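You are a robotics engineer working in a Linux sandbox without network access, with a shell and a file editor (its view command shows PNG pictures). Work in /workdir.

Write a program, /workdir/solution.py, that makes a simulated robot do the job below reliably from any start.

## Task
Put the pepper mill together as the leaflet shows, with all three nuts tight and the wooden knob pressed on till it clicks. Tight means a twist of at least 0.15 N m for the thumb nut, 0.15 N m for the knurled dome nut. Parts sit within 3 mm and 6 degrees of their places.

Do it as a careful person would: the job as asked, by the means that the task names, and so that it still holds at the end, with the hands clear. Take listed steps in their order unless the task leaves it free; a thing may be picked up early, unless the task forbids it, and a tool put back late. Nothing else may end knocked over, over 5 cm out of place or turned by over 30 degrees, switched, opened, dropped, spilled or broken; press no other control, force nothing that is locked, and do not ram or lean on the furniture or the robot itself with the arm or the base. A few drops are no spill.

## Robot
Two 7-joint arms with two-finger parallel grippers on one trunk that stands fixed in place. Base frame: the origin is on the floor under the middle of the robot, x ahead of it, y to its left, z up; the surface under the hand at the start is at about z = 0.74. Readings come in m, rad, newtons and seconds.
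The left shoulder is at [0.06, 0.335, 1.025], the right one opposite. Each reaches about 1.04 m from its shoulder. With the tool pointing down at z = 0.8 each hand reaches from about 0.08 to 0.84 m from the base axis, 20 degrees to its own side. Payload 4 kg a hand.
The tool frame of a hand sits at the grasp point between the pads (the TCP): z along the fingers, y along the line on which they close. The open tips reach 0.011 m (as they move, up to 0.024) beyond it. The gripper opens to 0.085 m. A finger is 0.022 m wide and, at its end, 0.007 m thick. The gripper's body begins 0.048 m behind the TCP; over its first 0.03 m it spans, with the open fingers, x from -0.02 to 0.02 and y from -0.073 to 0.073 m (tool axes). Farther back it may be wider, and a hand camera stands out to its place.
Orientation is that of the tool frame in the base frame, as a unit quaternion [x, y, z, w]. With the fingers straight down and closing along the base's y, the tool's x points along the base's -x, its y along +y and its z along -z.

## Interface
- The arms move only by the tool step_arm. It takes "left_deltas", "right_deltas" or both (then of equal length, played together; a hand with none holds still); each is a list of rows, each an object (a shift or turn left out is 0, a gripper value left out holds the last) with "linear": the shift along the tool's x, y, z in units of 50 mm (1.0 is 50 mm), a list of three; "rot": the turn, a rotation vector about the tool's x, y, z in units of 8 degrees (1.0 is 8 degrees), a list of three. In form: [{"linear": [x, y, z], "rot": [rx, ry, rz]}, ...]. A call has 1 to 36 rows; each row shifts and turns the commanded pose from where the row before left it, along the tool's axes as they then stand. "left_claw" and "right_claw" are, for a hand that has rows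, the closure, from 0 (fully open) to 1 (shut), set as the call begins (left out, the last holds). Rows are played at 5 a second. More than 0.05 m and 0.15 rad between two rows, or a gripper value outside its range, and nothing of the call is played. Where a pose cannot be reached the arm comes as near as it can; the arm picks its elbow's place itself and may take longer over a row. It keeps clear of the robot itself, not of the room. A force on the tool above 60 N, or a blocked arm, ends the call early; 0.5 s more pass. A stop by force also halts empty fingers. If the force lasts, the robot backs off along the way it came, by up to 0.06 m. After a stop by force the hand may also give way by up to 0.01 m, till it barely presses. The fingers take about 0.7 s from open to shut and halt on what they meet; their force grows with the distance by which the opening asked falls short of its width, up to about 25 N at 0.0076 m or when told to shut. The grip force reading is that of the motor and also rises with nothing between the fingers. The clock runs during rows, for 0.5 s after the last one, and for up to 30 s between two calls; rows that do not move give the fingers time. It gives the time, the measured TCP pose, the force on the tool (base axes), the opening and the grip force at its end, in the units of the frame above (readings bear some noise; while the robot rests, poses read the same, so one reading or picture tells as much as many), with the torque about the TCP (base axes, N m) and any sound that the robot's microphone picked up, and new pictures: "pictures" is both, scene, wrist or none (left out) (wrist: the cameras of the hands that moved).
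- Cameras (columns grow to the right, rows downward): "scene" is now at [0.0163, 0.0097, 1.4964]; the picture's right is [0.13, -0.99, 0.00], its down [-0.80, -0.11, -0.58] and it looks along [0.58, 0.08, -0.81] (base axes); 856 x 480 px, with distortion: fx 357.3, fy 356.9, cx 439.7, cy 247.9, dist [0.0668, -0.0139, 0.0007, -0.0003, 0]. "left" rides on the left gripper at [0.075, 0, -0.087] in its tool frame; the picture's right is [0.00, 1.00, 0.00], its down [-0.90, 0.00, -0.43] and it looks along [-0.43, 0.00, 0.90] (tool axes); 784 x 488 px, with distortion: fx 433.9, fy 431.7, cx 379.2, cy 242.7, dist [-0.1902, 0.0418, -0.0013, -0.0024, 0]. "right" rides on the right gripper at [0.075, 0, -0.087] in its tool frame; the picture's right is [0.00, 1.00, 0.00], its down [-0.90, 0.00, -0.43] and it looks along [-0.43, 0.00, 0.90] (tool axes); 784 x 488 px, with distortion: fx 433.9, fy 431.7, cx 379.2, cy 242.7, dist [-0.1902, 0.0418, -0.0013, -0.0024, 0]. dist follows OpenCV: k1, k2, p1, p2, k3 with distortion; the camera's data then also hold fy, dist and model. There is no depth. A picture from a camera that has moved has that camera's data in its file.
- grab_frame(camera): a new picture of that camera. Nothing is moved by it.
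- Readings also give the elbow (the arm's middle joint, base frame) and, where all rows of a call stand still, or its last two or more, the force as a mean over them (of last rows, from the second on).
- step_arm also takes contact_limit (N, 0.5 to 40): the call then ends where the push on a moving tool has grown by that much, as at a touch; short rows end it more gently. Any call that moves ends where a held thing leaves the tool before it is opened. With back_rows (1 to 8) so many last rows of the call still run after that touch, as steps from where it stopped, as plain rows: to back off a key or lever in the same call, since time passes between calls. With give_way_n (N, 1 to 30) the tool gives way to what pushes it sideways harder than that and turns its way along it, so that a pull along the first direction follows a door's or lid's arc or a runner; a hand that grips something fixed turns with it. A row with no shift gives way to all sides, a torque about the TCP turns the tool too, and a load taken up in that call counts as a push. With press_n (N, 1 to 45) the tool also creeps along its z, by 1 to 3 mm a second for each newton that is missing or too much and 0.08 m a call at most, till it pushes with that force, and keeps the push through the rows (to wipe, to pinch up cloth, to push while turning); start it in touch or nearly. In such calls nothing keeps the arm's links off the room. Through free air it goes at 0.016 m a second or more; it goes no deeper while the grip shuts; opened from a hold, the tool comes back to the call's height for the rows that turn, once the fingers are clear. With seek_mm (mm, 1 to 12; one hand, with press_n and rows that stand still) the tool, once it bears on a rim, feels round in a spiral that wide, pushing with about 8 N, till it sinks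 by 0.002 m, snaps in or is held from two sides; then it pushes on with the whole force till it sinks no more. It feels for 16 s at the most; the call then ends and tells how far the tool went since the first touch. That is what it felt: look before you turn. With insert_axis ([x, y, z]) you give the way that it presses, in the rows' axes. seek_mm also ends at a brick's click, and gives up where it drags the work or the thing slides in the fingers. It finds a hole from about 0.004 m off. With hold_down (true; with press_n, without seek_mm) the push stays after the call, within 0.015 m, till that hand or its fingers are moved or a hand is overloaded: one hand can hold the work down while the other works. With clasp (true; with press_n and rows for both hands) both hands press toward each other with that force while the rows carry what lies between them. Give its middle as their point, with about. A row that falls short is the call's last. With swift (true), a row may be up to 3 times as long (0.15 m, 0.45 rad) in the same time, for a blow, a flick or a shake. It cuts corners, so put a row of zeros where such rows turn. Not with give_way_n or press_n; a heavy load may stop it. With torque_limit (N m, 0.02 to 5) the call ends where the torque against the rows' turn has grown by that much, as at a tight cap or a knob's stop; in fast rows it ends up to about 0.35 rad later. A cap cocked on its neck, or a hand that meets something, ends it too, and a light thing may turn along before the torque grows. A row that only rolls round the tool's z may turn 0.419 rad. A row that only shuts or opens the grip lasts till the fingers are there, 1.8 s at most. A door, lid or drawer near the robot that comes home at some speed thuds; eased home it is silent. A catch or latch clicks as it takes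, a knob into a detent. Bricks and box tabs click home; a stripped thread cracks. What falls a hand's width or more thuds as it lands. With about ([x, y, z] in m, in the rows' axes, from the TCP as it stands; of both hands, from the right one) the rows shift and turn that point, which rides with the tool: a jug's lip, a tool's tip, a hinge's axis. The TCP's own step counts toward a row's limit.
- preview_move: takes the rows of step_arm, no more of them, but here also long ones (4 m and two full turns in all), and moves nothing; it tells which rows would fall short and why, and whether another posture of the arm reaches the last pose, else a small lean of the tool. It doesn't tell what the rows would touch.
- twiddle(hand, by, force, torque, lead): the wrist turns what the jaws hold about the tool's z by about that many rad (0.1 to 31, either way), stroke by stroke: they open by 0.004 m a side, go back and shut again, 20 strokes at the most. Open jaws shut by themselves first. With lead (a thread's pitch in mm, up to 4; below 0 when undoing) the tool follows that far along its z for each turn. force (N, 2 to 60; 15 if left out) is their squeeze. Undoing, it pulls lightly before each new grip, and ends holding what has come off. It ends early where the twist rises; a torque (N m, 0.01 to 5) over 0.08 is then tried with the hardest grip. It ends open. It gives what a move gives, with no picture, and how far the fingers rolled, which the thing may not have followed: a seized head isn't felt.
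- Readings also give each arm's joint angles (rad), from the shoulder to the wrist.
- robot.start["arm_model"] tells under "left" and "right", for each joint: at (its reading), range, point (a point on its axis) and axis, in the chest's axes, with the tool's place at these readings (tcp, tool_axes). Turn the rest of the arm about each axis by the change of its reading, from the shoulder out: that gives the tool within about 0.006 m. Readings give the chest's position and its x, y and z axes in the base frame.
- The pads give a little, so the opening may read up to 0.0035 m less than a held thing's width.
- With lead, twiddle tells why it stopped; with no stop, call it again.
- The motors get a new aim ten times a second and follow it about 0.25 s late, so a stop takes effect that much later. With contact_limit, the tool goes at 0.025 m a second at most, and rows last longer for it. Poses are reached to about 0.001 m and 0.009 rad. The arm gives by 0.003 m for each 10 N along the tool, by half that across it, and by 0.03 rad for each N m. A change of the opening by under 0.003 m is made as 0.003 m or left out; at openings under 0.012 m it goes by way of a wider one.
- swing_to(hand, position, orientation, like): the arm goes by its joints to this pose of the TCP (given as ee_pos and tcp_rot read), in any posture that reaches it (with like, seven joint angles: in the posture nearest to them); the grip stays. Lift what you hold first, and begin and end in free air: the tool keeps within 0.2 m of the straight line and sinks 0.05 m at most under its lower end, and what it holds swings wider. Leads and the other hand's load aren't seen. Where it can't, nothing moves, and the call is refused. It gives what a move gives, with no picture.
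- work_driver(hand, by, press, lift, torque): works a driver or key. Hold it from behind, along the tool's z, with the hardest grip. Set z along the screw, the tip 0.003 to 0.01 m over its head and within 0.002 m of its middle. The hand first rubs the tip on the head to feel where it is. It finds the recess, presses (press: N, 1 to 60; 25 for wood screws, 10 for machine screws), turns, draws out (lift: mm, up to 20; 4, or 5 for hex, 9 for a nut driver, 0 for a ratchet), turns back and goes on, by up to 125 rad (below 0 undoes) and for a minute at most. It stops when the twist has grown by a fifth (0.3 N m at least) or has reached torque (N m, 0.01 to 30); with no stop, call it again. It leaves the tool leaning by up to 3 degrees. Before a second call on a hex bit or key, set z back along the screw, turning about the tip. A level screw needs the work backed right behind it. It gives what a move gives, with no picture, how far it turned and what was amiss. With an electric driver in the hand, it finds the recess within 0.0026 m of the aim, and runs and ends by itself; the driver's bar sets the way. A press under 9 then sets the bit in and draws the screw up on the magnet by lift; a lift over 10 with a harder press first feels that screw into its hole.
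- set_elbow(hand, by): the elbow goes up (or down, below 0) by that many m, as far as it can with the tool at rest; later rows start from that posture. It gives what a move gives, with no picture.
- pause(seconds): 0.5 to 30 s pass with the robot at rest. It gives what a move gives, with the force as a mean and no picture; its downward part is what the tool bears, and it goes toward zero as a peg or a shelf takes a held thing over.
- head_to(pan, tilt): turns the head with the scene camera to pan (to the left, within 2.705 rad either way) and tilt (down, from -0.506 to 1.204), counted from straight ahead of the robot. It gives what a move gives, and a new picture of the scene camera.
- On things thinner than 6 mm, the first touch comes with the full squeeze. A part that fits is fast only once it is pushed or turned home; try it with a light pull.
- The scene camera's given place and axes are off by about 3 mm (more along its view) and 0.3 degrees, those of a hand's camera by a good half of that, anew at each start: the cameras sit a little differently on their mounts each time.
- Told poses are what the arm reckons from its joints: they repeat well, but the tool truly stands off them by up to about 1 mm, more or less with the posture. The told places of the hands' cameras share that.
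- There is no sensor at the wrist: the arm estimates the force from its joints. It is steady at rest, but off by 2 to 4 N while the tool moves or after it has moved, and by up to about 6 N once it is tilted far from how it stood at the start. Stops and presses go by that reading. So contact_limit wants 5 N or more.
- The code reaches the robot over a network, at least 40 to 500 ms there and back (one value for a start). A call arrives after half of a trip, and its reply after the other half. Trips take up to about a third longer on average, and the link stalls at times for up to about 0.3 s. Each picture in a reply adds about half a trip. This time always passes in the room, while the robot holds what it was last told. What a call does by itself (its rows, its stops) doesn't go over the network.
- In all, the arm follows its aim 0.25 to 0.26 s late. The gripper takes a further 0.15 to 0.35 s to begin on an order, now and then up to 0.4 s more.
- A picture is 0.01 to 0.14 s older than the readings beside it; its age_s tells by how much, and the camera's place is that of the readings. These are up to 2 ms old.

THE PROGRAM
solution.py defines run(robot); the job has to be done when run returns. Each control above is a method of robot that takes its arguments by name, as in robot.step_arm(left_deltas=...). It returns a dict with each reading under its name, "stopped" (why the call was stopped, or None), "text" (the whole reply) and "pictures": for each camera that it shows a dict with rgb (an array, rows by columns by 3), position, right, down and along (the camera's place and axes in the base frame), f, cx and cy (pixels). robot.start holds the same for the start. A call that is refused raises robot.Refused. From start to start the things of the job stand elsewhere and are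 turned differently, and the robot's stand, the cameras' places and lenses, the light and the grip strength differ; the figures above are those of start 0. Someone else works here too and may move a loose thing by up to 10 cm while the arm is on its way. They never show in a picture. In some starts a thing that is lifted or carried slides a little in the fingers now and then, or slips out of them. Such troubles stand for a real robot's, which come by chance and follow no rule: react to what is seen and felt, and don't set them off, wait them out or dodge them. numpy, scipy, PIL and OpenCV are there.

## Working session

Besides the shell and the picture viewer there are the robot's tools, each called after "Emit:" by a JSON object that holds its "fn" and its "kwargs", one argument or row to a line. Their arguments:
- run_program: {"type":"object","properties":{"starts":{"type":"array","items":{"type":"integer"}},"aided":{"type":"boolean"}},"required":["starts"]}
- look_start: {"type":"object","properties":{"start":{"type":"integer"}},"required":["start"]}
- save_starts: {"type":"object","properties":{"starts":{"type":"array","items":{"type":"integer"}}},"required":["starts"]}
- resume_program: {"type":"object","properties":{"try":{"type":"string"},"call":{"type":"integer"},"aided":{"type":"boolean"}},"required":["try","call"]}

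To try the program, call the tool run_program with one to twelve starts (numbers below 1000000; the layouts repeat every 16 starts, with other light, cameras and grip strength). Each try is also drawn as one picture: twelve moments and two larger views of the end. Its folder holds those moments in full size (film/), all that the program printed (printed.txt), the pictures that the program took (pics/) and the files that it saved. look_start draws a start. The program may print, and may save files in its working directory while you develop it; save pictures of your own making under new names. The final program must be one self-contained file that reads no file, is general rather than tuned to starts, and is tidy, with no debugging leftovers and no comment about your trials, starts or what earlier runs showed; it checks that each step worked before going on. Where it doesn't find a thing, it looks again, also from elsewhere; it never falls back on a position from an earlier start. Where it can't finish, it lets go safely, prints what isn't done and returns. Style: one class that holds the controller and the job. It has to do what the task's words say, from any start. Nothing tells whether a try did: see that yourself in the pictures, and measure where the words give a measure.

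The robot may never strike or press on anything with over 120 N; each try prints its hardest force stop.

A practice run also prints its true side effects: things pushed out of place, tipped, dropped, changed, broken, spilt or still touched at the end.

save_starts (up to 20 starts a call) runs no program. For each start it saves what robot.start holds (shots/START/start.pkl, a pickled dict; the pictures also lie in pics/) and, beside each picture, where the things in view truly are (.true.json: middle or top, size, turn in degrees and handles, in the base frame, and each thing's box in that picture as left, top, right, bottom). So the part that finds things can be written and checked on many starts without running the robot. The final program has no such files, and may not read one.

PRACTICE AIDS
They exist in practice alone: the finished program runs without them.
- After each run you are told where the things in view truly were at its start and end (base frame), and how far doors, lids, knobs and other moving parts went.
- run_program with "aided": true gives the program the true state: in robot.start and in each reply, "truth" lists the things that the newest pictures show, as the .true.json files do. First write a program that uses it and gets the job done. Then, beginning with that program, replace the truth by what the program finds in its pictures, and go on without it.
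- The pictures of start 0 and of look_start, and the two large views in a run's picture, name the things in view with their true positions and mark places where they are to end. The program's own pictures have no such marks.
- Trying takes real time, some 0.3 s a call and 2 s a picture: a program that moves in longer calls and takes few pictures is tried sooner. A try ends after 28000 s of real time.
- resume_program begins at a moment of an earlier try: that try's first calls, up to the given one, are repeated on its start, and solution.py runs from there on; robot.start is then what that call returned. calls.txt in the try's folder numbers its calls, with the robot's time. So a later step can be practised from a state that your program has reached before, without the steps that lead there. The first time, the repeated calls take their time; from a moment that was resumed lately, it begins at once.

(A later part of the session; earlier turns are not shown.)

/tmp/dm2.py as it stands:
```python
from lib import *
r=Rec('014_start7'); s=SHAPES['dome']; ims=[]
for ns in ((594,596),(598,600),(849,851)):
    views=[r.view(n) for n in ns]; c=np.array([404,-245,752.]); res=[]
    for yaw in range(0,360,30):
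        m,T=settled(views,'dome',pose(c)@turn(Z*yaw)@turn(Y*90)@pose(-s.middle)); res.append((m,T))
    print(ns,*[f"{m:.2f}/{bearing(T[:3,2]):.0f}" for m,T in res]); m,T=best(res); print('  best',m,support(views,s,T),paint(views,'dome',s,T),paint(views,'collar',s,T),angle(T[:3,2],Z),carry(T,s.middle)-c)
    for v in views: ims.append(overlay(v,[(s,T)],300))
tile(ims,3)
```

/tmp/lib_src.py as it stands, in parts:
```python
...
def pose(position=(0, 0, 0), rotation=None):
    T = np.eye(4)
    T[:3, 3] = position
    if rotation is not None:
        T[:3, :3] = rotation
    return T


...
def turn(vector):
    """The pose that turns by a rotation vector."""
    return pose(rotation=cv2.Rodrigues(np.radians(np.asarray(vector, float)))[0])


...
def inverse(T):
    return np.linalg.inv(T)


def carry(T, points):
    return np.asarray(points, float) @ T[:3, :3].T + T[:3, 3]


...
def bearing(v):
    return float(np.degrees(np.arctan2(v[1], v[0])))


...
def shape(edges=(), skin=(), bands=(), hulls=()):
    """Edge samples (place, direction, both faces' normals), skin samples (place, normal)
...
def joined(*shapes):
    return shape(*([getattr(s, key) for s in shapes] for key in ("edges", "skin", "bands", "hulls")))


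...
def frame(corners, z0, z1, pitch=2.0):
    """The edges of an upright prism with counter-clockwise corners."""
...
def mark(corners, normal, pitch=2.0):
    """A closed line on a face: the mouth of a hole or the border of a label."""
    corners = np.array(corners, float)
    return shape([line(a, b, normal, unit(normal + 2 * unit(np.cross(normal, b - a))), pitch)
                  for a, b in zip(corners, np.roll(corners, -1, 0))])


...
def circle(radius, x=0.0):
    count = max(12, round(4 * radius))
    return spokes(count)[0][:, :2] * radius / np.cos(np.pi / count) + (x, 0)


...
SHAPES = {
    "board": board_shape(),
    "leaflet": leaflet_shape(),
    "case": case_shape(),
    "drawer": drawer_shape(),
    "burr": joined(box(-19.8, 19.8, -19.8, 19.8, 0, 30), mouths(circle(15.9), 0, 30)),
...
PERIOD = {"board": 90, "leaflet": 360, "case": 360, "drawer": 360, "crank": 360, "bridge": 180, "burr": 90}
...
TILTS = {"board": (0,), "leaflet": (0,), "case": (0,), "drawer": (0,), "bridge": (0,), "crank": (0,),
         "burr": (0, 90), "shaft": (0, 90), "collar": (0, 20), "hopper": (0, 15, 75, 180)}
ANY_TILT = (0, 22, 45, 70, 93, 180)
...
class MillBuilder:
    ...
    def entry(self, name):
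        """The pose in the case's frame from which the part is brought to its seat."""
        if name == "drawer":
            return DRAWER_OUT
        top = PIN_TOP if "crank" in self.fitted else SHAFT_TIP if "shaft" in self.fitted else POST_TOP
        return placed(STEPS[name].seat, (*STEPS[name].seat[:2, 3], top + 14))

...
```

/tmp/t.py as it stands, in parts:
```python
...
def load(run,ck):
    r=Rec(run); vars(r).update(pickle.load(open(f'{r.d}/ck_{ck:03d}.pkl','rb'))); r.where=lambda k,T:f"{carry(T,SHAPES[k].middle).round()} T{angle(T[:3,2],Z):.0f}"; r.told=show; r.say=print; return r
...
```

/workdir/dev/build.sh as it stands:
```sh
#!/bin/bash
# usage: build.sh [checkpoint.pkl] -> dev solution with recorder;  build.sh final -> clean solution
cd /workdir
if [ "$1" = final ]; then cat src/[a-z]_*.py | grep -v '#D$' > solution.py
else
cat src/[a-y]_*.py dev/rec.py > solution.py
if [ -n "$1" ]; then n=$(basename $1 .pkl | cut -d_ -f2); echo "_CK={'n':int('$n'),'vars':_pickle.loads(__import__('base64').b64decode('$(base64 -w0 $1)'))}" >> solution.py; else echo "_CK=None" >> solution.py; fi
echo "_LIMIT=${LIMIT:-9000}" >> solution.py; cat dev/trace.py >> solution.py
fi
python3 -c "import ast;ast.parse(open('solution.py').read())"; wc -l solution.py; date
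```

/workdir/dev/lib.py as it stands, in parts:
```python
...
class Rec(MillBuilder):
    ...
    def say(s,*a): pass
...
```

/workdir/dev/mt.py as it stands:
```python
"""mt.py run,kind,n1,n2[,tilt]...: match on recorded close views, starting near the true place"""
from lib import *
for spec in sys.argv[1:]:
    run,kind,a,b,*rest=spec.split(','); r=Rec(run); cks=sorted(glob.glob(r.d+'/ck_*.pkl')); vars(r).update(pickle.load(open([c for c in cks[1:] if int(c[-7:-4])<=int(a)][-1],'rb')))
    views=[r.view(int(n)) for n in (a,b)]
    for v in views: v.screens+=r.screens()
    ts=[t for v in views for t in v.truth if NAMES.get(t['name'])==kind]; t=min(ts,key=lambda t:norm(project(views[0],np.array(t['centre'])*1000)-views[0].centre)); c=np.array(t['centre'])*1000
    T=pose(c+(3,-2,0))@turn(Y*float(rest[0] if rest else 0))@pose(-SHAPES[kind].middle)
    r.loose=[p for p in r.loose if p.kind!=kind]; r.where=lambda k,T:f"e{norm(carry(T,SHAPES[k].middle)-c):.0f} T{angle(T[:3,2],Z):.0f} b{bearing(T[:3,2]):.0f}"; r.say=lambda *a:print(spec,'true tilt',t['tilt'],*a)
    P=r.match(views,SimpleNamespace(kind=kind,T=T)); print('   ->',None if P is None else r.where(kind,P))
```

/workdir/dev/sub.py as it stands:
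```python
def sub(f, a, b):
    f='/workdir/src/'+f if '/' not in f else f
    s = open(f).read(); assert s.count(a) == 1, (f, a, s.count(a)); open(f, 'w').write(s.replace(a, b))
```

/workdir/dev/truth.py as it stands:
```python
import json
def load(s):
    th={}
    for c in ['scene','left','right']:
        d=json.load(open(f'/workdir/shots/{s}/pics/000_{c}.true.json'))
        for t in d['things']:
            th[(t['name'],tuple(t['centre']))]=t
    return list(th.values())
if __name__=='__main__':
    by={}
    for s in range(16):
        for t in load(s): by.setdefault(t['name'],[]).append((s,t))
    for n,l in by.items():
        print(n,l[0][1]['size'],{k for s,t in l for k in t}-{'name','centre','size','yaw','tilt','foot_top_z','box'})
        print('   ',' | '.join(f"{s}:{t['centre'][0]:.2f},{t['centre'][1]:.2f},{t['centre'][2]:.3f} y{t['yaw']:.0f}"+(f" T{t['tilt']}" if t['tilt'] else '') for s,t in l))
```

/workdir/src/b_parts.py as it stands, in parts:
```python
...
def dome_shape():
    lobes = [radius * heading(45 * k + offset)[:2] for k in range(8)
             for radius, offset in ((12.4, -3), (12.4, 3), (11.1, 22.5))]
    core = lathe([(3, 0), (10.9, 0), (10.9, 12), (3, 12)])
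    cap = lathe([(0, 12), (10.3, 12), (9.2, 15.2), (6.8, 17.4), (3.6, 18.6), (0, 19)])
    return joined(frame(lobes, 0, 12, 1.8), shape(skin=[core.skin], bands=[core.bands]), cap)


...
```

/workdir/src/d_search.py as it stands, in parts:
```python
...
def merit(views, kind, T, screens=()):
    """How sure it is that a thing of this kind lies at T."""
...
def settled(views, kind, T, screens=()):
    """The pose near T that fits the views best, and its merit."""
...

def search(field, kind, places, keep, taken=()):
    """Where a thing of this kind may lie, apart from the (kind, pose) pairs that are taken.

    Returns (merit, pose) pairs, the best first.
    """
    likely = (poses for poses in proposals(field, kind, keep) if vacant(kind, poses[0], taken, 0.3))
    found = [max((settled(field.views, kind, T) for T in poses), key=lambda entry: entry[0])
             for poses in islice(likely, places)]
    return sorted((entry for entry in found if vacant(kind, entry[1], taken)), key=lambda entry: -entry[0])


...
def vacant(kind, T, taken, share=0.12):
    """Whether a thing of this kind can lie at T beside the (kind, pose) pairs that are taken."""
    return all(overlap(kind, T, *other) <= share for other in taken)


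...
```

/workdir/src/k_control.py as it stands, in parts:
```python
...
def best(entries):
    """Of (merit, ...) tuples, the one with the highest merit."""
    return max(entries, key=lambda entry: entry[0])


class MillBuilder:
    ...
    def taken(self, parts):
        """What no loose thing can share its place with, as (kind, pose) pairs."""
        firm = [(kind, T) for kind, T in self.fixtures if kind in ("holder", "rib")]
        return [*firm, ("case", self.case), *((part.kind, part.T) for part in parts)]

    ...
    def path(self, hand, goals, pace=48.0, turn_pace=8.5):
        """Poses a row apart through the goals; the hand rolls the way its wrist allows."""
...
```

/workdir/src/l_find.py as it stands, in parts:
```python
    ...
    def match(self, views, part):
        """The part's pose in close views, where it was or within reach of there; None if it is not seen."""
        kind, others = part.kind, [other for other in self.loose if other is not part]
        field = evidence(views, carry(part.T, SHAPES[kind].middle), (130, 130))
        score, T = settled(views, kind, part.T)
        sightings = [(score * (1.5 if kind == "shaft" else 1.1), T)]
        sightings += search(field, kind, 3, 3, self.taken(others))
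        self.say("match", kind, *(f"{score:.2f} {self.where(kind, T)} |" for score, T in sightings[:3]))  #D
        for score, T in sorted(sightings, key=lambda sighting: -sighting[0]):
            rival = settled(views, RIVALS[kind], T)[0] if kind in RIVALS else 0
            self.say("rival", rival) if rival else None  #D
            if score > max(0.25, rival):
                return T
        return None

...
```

View /tmp/a.png

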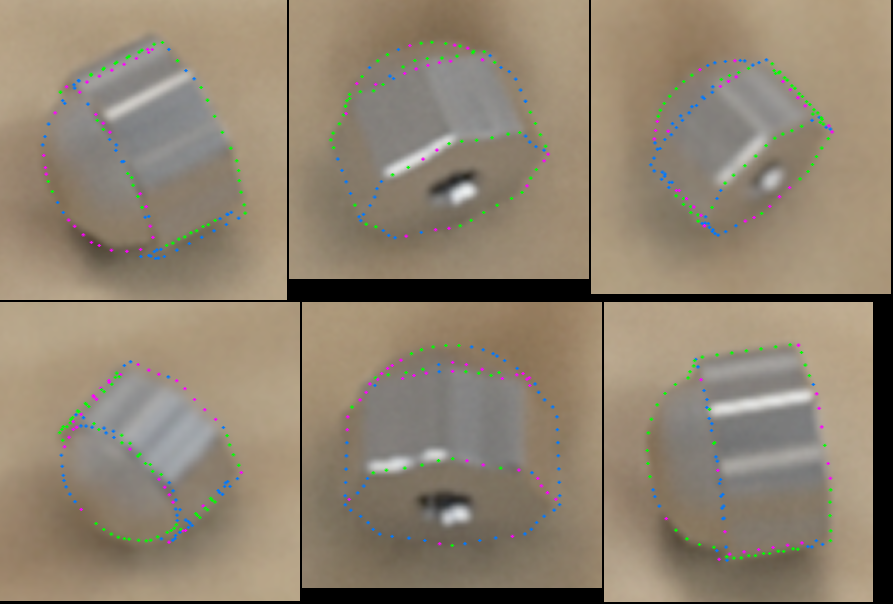

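```bash
cd /workdir; cat > /tmp/e.py <<'EOF'
from sub import sub
sub('d_search.py','''def search(field, kind''','''def tumbled(views, kind, T):
    """Of all the ways in which a round thing may lie at T's place, the one that fits best, with its merit."""
    middle = SHAPES[kind].middle
    starts = [pose(carry(T, middle)) @ turn(Z * yaw) @ turn(Y * tilt) @ pose(-middle)
              for tilt in TILTS.get(kind, ANY_TILT) for yaw in range(0, 360 if tilt % 180 else 1, 30)]
    return max((settled(views, kind, P) for P in starts), key=lambda entry: entry[0])


def search(field, kind''')
sub('l_find.py','''        self.say("match", kind,''','''        score, T = best(sightings)
        if 0.12 < score < 0.4 and kind not in PERIOD and vacant(kind, T, self.taken(others)):
            sightings.append(tumbled(views, kind, T))
        self.say("match", kind,''')
sub('l_find.py','''for score, T in sightings[:3]))  #D''','''for score, T in sightings[:2] + sightings[-1:]))  #D''')
sub('k_control.py','if kind in ("holder", "rib")]','if kind in ("leaflet", "holder", "rib")]')
EOF
dev/py /tmp/e.py;  time dev/py mt.py 014_start7,dome,594,596,90 014_start7,dome,598,600,90 014_start7,dome,849,851,90; dev/py - <<'EOF'
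from lib import *
import os
for d in sorted(glob.glob('/workdir/runs/01[24]_start*')):
    v=pickle.load(open(sorted(glob.glob(d+'/ck_*.pkl'))[1],'rb')); Lf=dict(v['fixtures'])['leaflet']
    near=min((carry(inverse(Lf),carry(p.T,SHAPES[p.kind].skin[:,0])) for p in v['loose']),key=lambda P:-P[:,1].max() if abs(P[:,0]).min()<210 else 999)
    print(os.path.basename(d),Lf[:3,3],round(bearing(Lf[:3,0])),'nearest part gap',round(-near[:,1].max()),'case gap',round(-carry(inverse(Lf),v['case'][:3,3])[1]))
EOF
```

```text
014_start7,dome,594,596,90 true tilt 90 match dome 0.15 e3 T89 b6 | 0.18 e1 T24 b-10 | 0.29 e1 T92 b-60 |
   -> e1 T92 b-60
014_start7,dome,598,600,90 true tilt 90 match dome 0.12 e6 T87 b-0 | 0.15 e3 T0 b154 | 0.22 e4 T98 b119 |
   -> None
014_start7,dome,849,851,90 true tilt 90 match dome 0.10 e5 T90 b-3 | 0.20 e7 T88 b119 | 0.25 e7 T88 b119 |
   -> None
012_start0 [766.64  74.85 745.23] -87 nearest part gap 59 case gap 216
012_start1 [751.48 -79.84 744.86] -87 nearest part gap 62 case gap 189
012_start12 [728.02  31.52 733.3 ] -91 nearest part gap 40 case gap 206
012_start14 [758.49 131.26 740.57] -90 nearest part gap 74 case gap 240
012_start5 [792.94  21.69 744.41] -85 nearest part gap 60 case gap 212
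012_start8 [851.04  19.3  741.46] -85 nearest part gap 68 case gap 181
014_start1 [751.49 -79.54 745.07] -87 nearest part gap 62 case gap 194
014_start10 [788.73 106.16 745.04] -89 nearest part gap 90 case gap 211
014_start11 [782.71 -16.24 744.83] -91 nearest part gap 67 case gap 172
014_start13 [735.76   8.47 745.46] -85 nearest part gap 258 case gap 203
014_start15 [785.49  77.16 743.47] -93 nearest part gap 89 case gap 186
014_start2 [759.74   3.65 742.99] -94 nearest part gap 97 case gap 189
014_start3 [726.5   31.01 745.36] -89 nearest part gap 62 case gap 197
014_start4 [750.58  79.59 745.37] -93 nearest part gap 335 case gap 181
014_start5 [793.08  21.56 744.16] -85 nearest part gap 60 case gap 195
014_start6 [805.88 -56.51 738.6 ] -95 nearest part gap 39 case gap 185
014_start7 [762.67  31.54 735.89] -92 nearest part gap 71 case gap 183
014_start9 [802.29  21.35 743.28] -83 nearest part gap 88 case gap 227
real	0m25.527s
user	0m26.491s
sys	0m0.160s
```

```bash
cd /workdir; cat > /tmp/e.py <<'EOF'
from sub import sub
sub('b_parts.py','''    return joined(frame(lobes, 0, 12, 1.8), shape(skin=[core.skin], bands=[core.bands]), cap)
''','''    mouth = mark([(x, y, 0) for x, y in circle(3.0)], -Z, 0.4)
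    return joined(frame(lobes, 0, 12, 1.8), shape(skin=[core.skin], bands=[core.bands]), cap, mouth)
''')
EOF
dev/py /tmp/e.py;  time dev/py mt.py 014_start7,dome,594,596,90 014_start7,dome,598,600,90 014_start7,dome,849,851,90 014_start7,dome,577,579,180; dev/py /tmp/dm2.py
```

```text
014_start7,dome,594,596,90 true tilt 90 match dome 0.13 e3 T87 b-0 | 0.30 e2 T89 b-61 | 0.29 e1 T92 b-61 |
   -> e2 T89 b-61
014_start7,dome,598,600,90 true tilt 90 match dome 0.12 e6 T87 b-0 | 0.15 e3 T0 b154 | 0.23 e2 T87 b-63 |
   -> None
014_start7,dome,849,851,90 true tilt 90 match dome 0.09 e5 T91 b-4 | 0.32 e2 T90 b-60 | 0.32 e2 T91 b-61 |
   -> e2 T90 b-60
014_start7,dome,577,579,180 true tilt 0 match dome 0.15 e4 T177 b-8 | 0.50 e2 T0 b-165 | 0.19 e8 T67 b9 |
   -> e2 T0 b-165
(594, 596) 0.13/-2 0.16/28 0.13/64 0.09/87 0.13/116 0.14/152 0.16/176 0.16/-151 0.13/-126 0.15/-99 0.29/-61 0.13/-31
  best 0.2865301360192223 0.4017668617563918 0.4781419634819031 0.563785195350647 92.02733053547804 [-0.79 -1.15 -0.3 ]
(598, 600) 0.12/2 0.16/38 0.17/48 0.07/83 0.09/110 0.12/156 0.11/180 0.14/-140 0.11/-127 0.11/-90 0.23/-63 0.12/-33
  best 0.22781547170458674 0.3935989111813846 0.35484015941619873 0.6563143134117126 87.26964598766912 [-1.51 -0.32 -1.31]
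(849, 851) 0.13/-9 0.20/31 0.13/49 0.13/87 0.17/119 0.14/155 0.17/-166 0.18/-151 0.12/-128 0.14/-88 0.32/-60 0.17/-33
  best 0.32122921580705593 0.4312773422309072 0.5087481737136841 0.5836191177368164 87.19164785702381 [-0.63 -1.49  0.43]
real	0m47.434s
user	0m48.823s
sys	0m0.241s
```

```bash
cd /workdir; export OMP_NUM_THREADS=1 OPENBLAS_NUM_THREADS=1; (timeout 560 dev/py fake.py blind 0,1,2,3,4,5,6,7 > /tmp/f1.txt 2>&1 & timeout 560 dev/py fake.py blind 8,9,10,11,12,13,14,15 > /tmp/f2.txt 2>&1; wait); cat /tmp/f1.txt /tmp/f2.txt | grep "===\|!!\|TROUBLE\|Not done\|Error\|wall\|# hold\|File" | cut -c1-260
```

```text
=== layout 0
   # hold [507.8  29.3 837.8] lean 52 yaw 55 1.34
   # hold [592.8 152.9 839. ] lean 45 yaw -125 1.20
wall 37 cpu 36 calls 336 done 13
=== layout 1
   !! 1 right reach roll play<travel<park<study<inspect<find {'right': [439.0, -320.0, 1108.0]} [('r', 0, [439.0, -320.0, 1108.0], 545, 86, 2)] 2 [('r', 1, [439.0, -320.0, 1108.0], 545, 86, 2)] -> {'right': ([353.0, -495.0, 1042.0], 253)}
   # hold [529.1 -98.8 839. ] lean 45 yaw 71 1.20
   # hold [575.8  40.7 839. ] lean 45 yaw -109 1.20
wall 21 cpu 57 calls 341 done 13
=== layout 2
   # hold [524.5 -36.1 837.8] lean 52 yaw 52 1.30
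   # hold [614.1  87.  837.8] lean 52 yaw -108 1.28
wall 26 cpu 83 calls 336 done 13
=== layout 3
   # hold [567.5 -40.3 839. ] lean 45 yaw 121 1.20
   # hold [492.8  86.4 839. ] lean 45 yaw -59 1.20
wall 24 cpu 106 calls 334 done 13
=== layout 4
   # hold [515.4   8.7 837.8] lean 52 yaw 48 1.34
   # hold [613.4 125.2 837.8] lean 52 yaw -112 1.40
wall 22 cpu 128 calls 334 done 13
=== layout 5
   # hold [542.6 -40.9 839. ] lean 45 yaw 57 1.27
   # hold [621.7  83.2 839. ] lean 45 yaw -123 1.24
wall 27 cpu 154 calls 348 done 13
=== layout 6
   # hold [ 537.3 -124.   839. ] lean 45 yaw 50 1.20
   # hold [529.5 -13.7 837.8] lean 52 yaw -44 1.34
wall 28 cpu 181 calls 336 done 13
=== layout 7
   !! 3 right reach roll play<travel<study<inspect<clear_lane<assemble {'right': [447.0, -310.0, 1084.0]} [('r', 0, [447.0, -310.0, 1084.0], 534, 82, 4)] 2 [('r', 1, [447.0, -310.0, 1084.0], 534, 82, 4)] -> {'right': ([403.0, -25.0, 840.0], 45)}
   !! 96 UNGUARDED play<travel<bring<fit<assemble<persist {'left': [687.0, 207.0, 836.0]} [] 0 [] -> {'left': ([610.0, 77.0, 952.0], 305)}
   # TROUBLE cone burr force
96 TROUBLE cone burr force
   # hold [566.7 -58.2 839. ] lean 45 yaw 80 1.20
   # hold [591.   86.9 839. ] lean 45 yaw -100 1.20
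wall 19 cpu 200 calls 354 done 13
=== layout 8
   # hold [614.4   4.7 837.8] lean 52 yaw 47 1.37
   !! 179 UNGUARDED play<set_fingers<take<fetch<assemble<persist {'right': [756.0, -83.0, 768.0]} [] 0 [] -> {'right': ([756.0, -83.0, 768.0], 44)}
   # hold [614.4 117.3 837.8] lean 52 yaw -47 1.34
wall 33 cpu 34 calls 335 done 13
=== layout 9
   !! 1 right reach roll play<travel<park<study<inspect<find {'right': [498.0, -336.0, 1010.0]} [('r', 0, [498.0, -336.0, 1010.0], 526, 71, 359)] 2 [('r', 1, [498.0, -336.0, 1010.0], 526, 71, 359)] -> {'right': ([350.0, -500.0, 1040.0], 260)}
   # hold [521.5 -30.3 839. ] lean 45 yaw 45 1.29
   # hold [525.3  78.1 839. ] lean 45 yaw -49 1.22
wall 24 cpu 57 calls 333 done 13
=== layout 10
   # hold [525.4  59.7 837.8] lean 52 yaw 47 1.34
   # hold [527.3 170.2 839. ] lean 45 yaw -47 1.25
wall 21 cpu 78 calls 337 done 13
=== layout 11
   # hold [ 642.  -108.2  837.8] lean 52 yaw 99 1.29
   # hold [572.7  27.3 837.8] lean 52 yaw -61 1.27
wall 34 cpu 112 calls 349 done 13
=== layout 12
   # hold [477.8 -19.8 839. ] lean 45 yaw 67 1.36
   # hold [574.8  90.2 839. ] lean 45 yaw -133 1.20
wall 19 cpu 131 calls 334 done 13
=== layout 13
   # hold [571.3 -97.4 839. ] lean 45 yaw 119 1.20
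   # hold [501.1  31.8 839. ] lean 45 yaw -61 1.21
wall 17 cpu 148 calls 334 done 13
=== layout 14
   # hold [470.9  46.5 837.8] lean 52 yaw 56 1.34
   # hold [555.3 173.9 837.8] lean 52 yaw -124 1.34
wall 23 cpu 171 calls 335 done 13
=== layout 15
   !! 104 UNGUARDED play<set_fingers<take<fetch<assemble<persist {'left': [849.0, 371.0, 790.0]} [] 0 [] -> {'left': ([849.0, 371.0, 790.0], 98)}
   # hold [622.3   9.1 839. ] lean 45 yaw 110 1.34
   # hold [531.3 124.  839. ] lean 45 yaw -50 1.20
wall 23 cpu 194 calls 335 done 13
```

```bash
cd /workdir; rm -rf /tmp/fake[0-9]*; df -h /workdir /tmp | tail -2; du -sh runs; LIMIT=5700 dev/build.sh
```

```text
/dev/vda        252G  5.5G   76G   7% /
/dev/vda        252G  5.5G   76G   7% /
3.9G	runs
2266 solution.py
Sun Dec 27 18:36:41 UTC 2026
```

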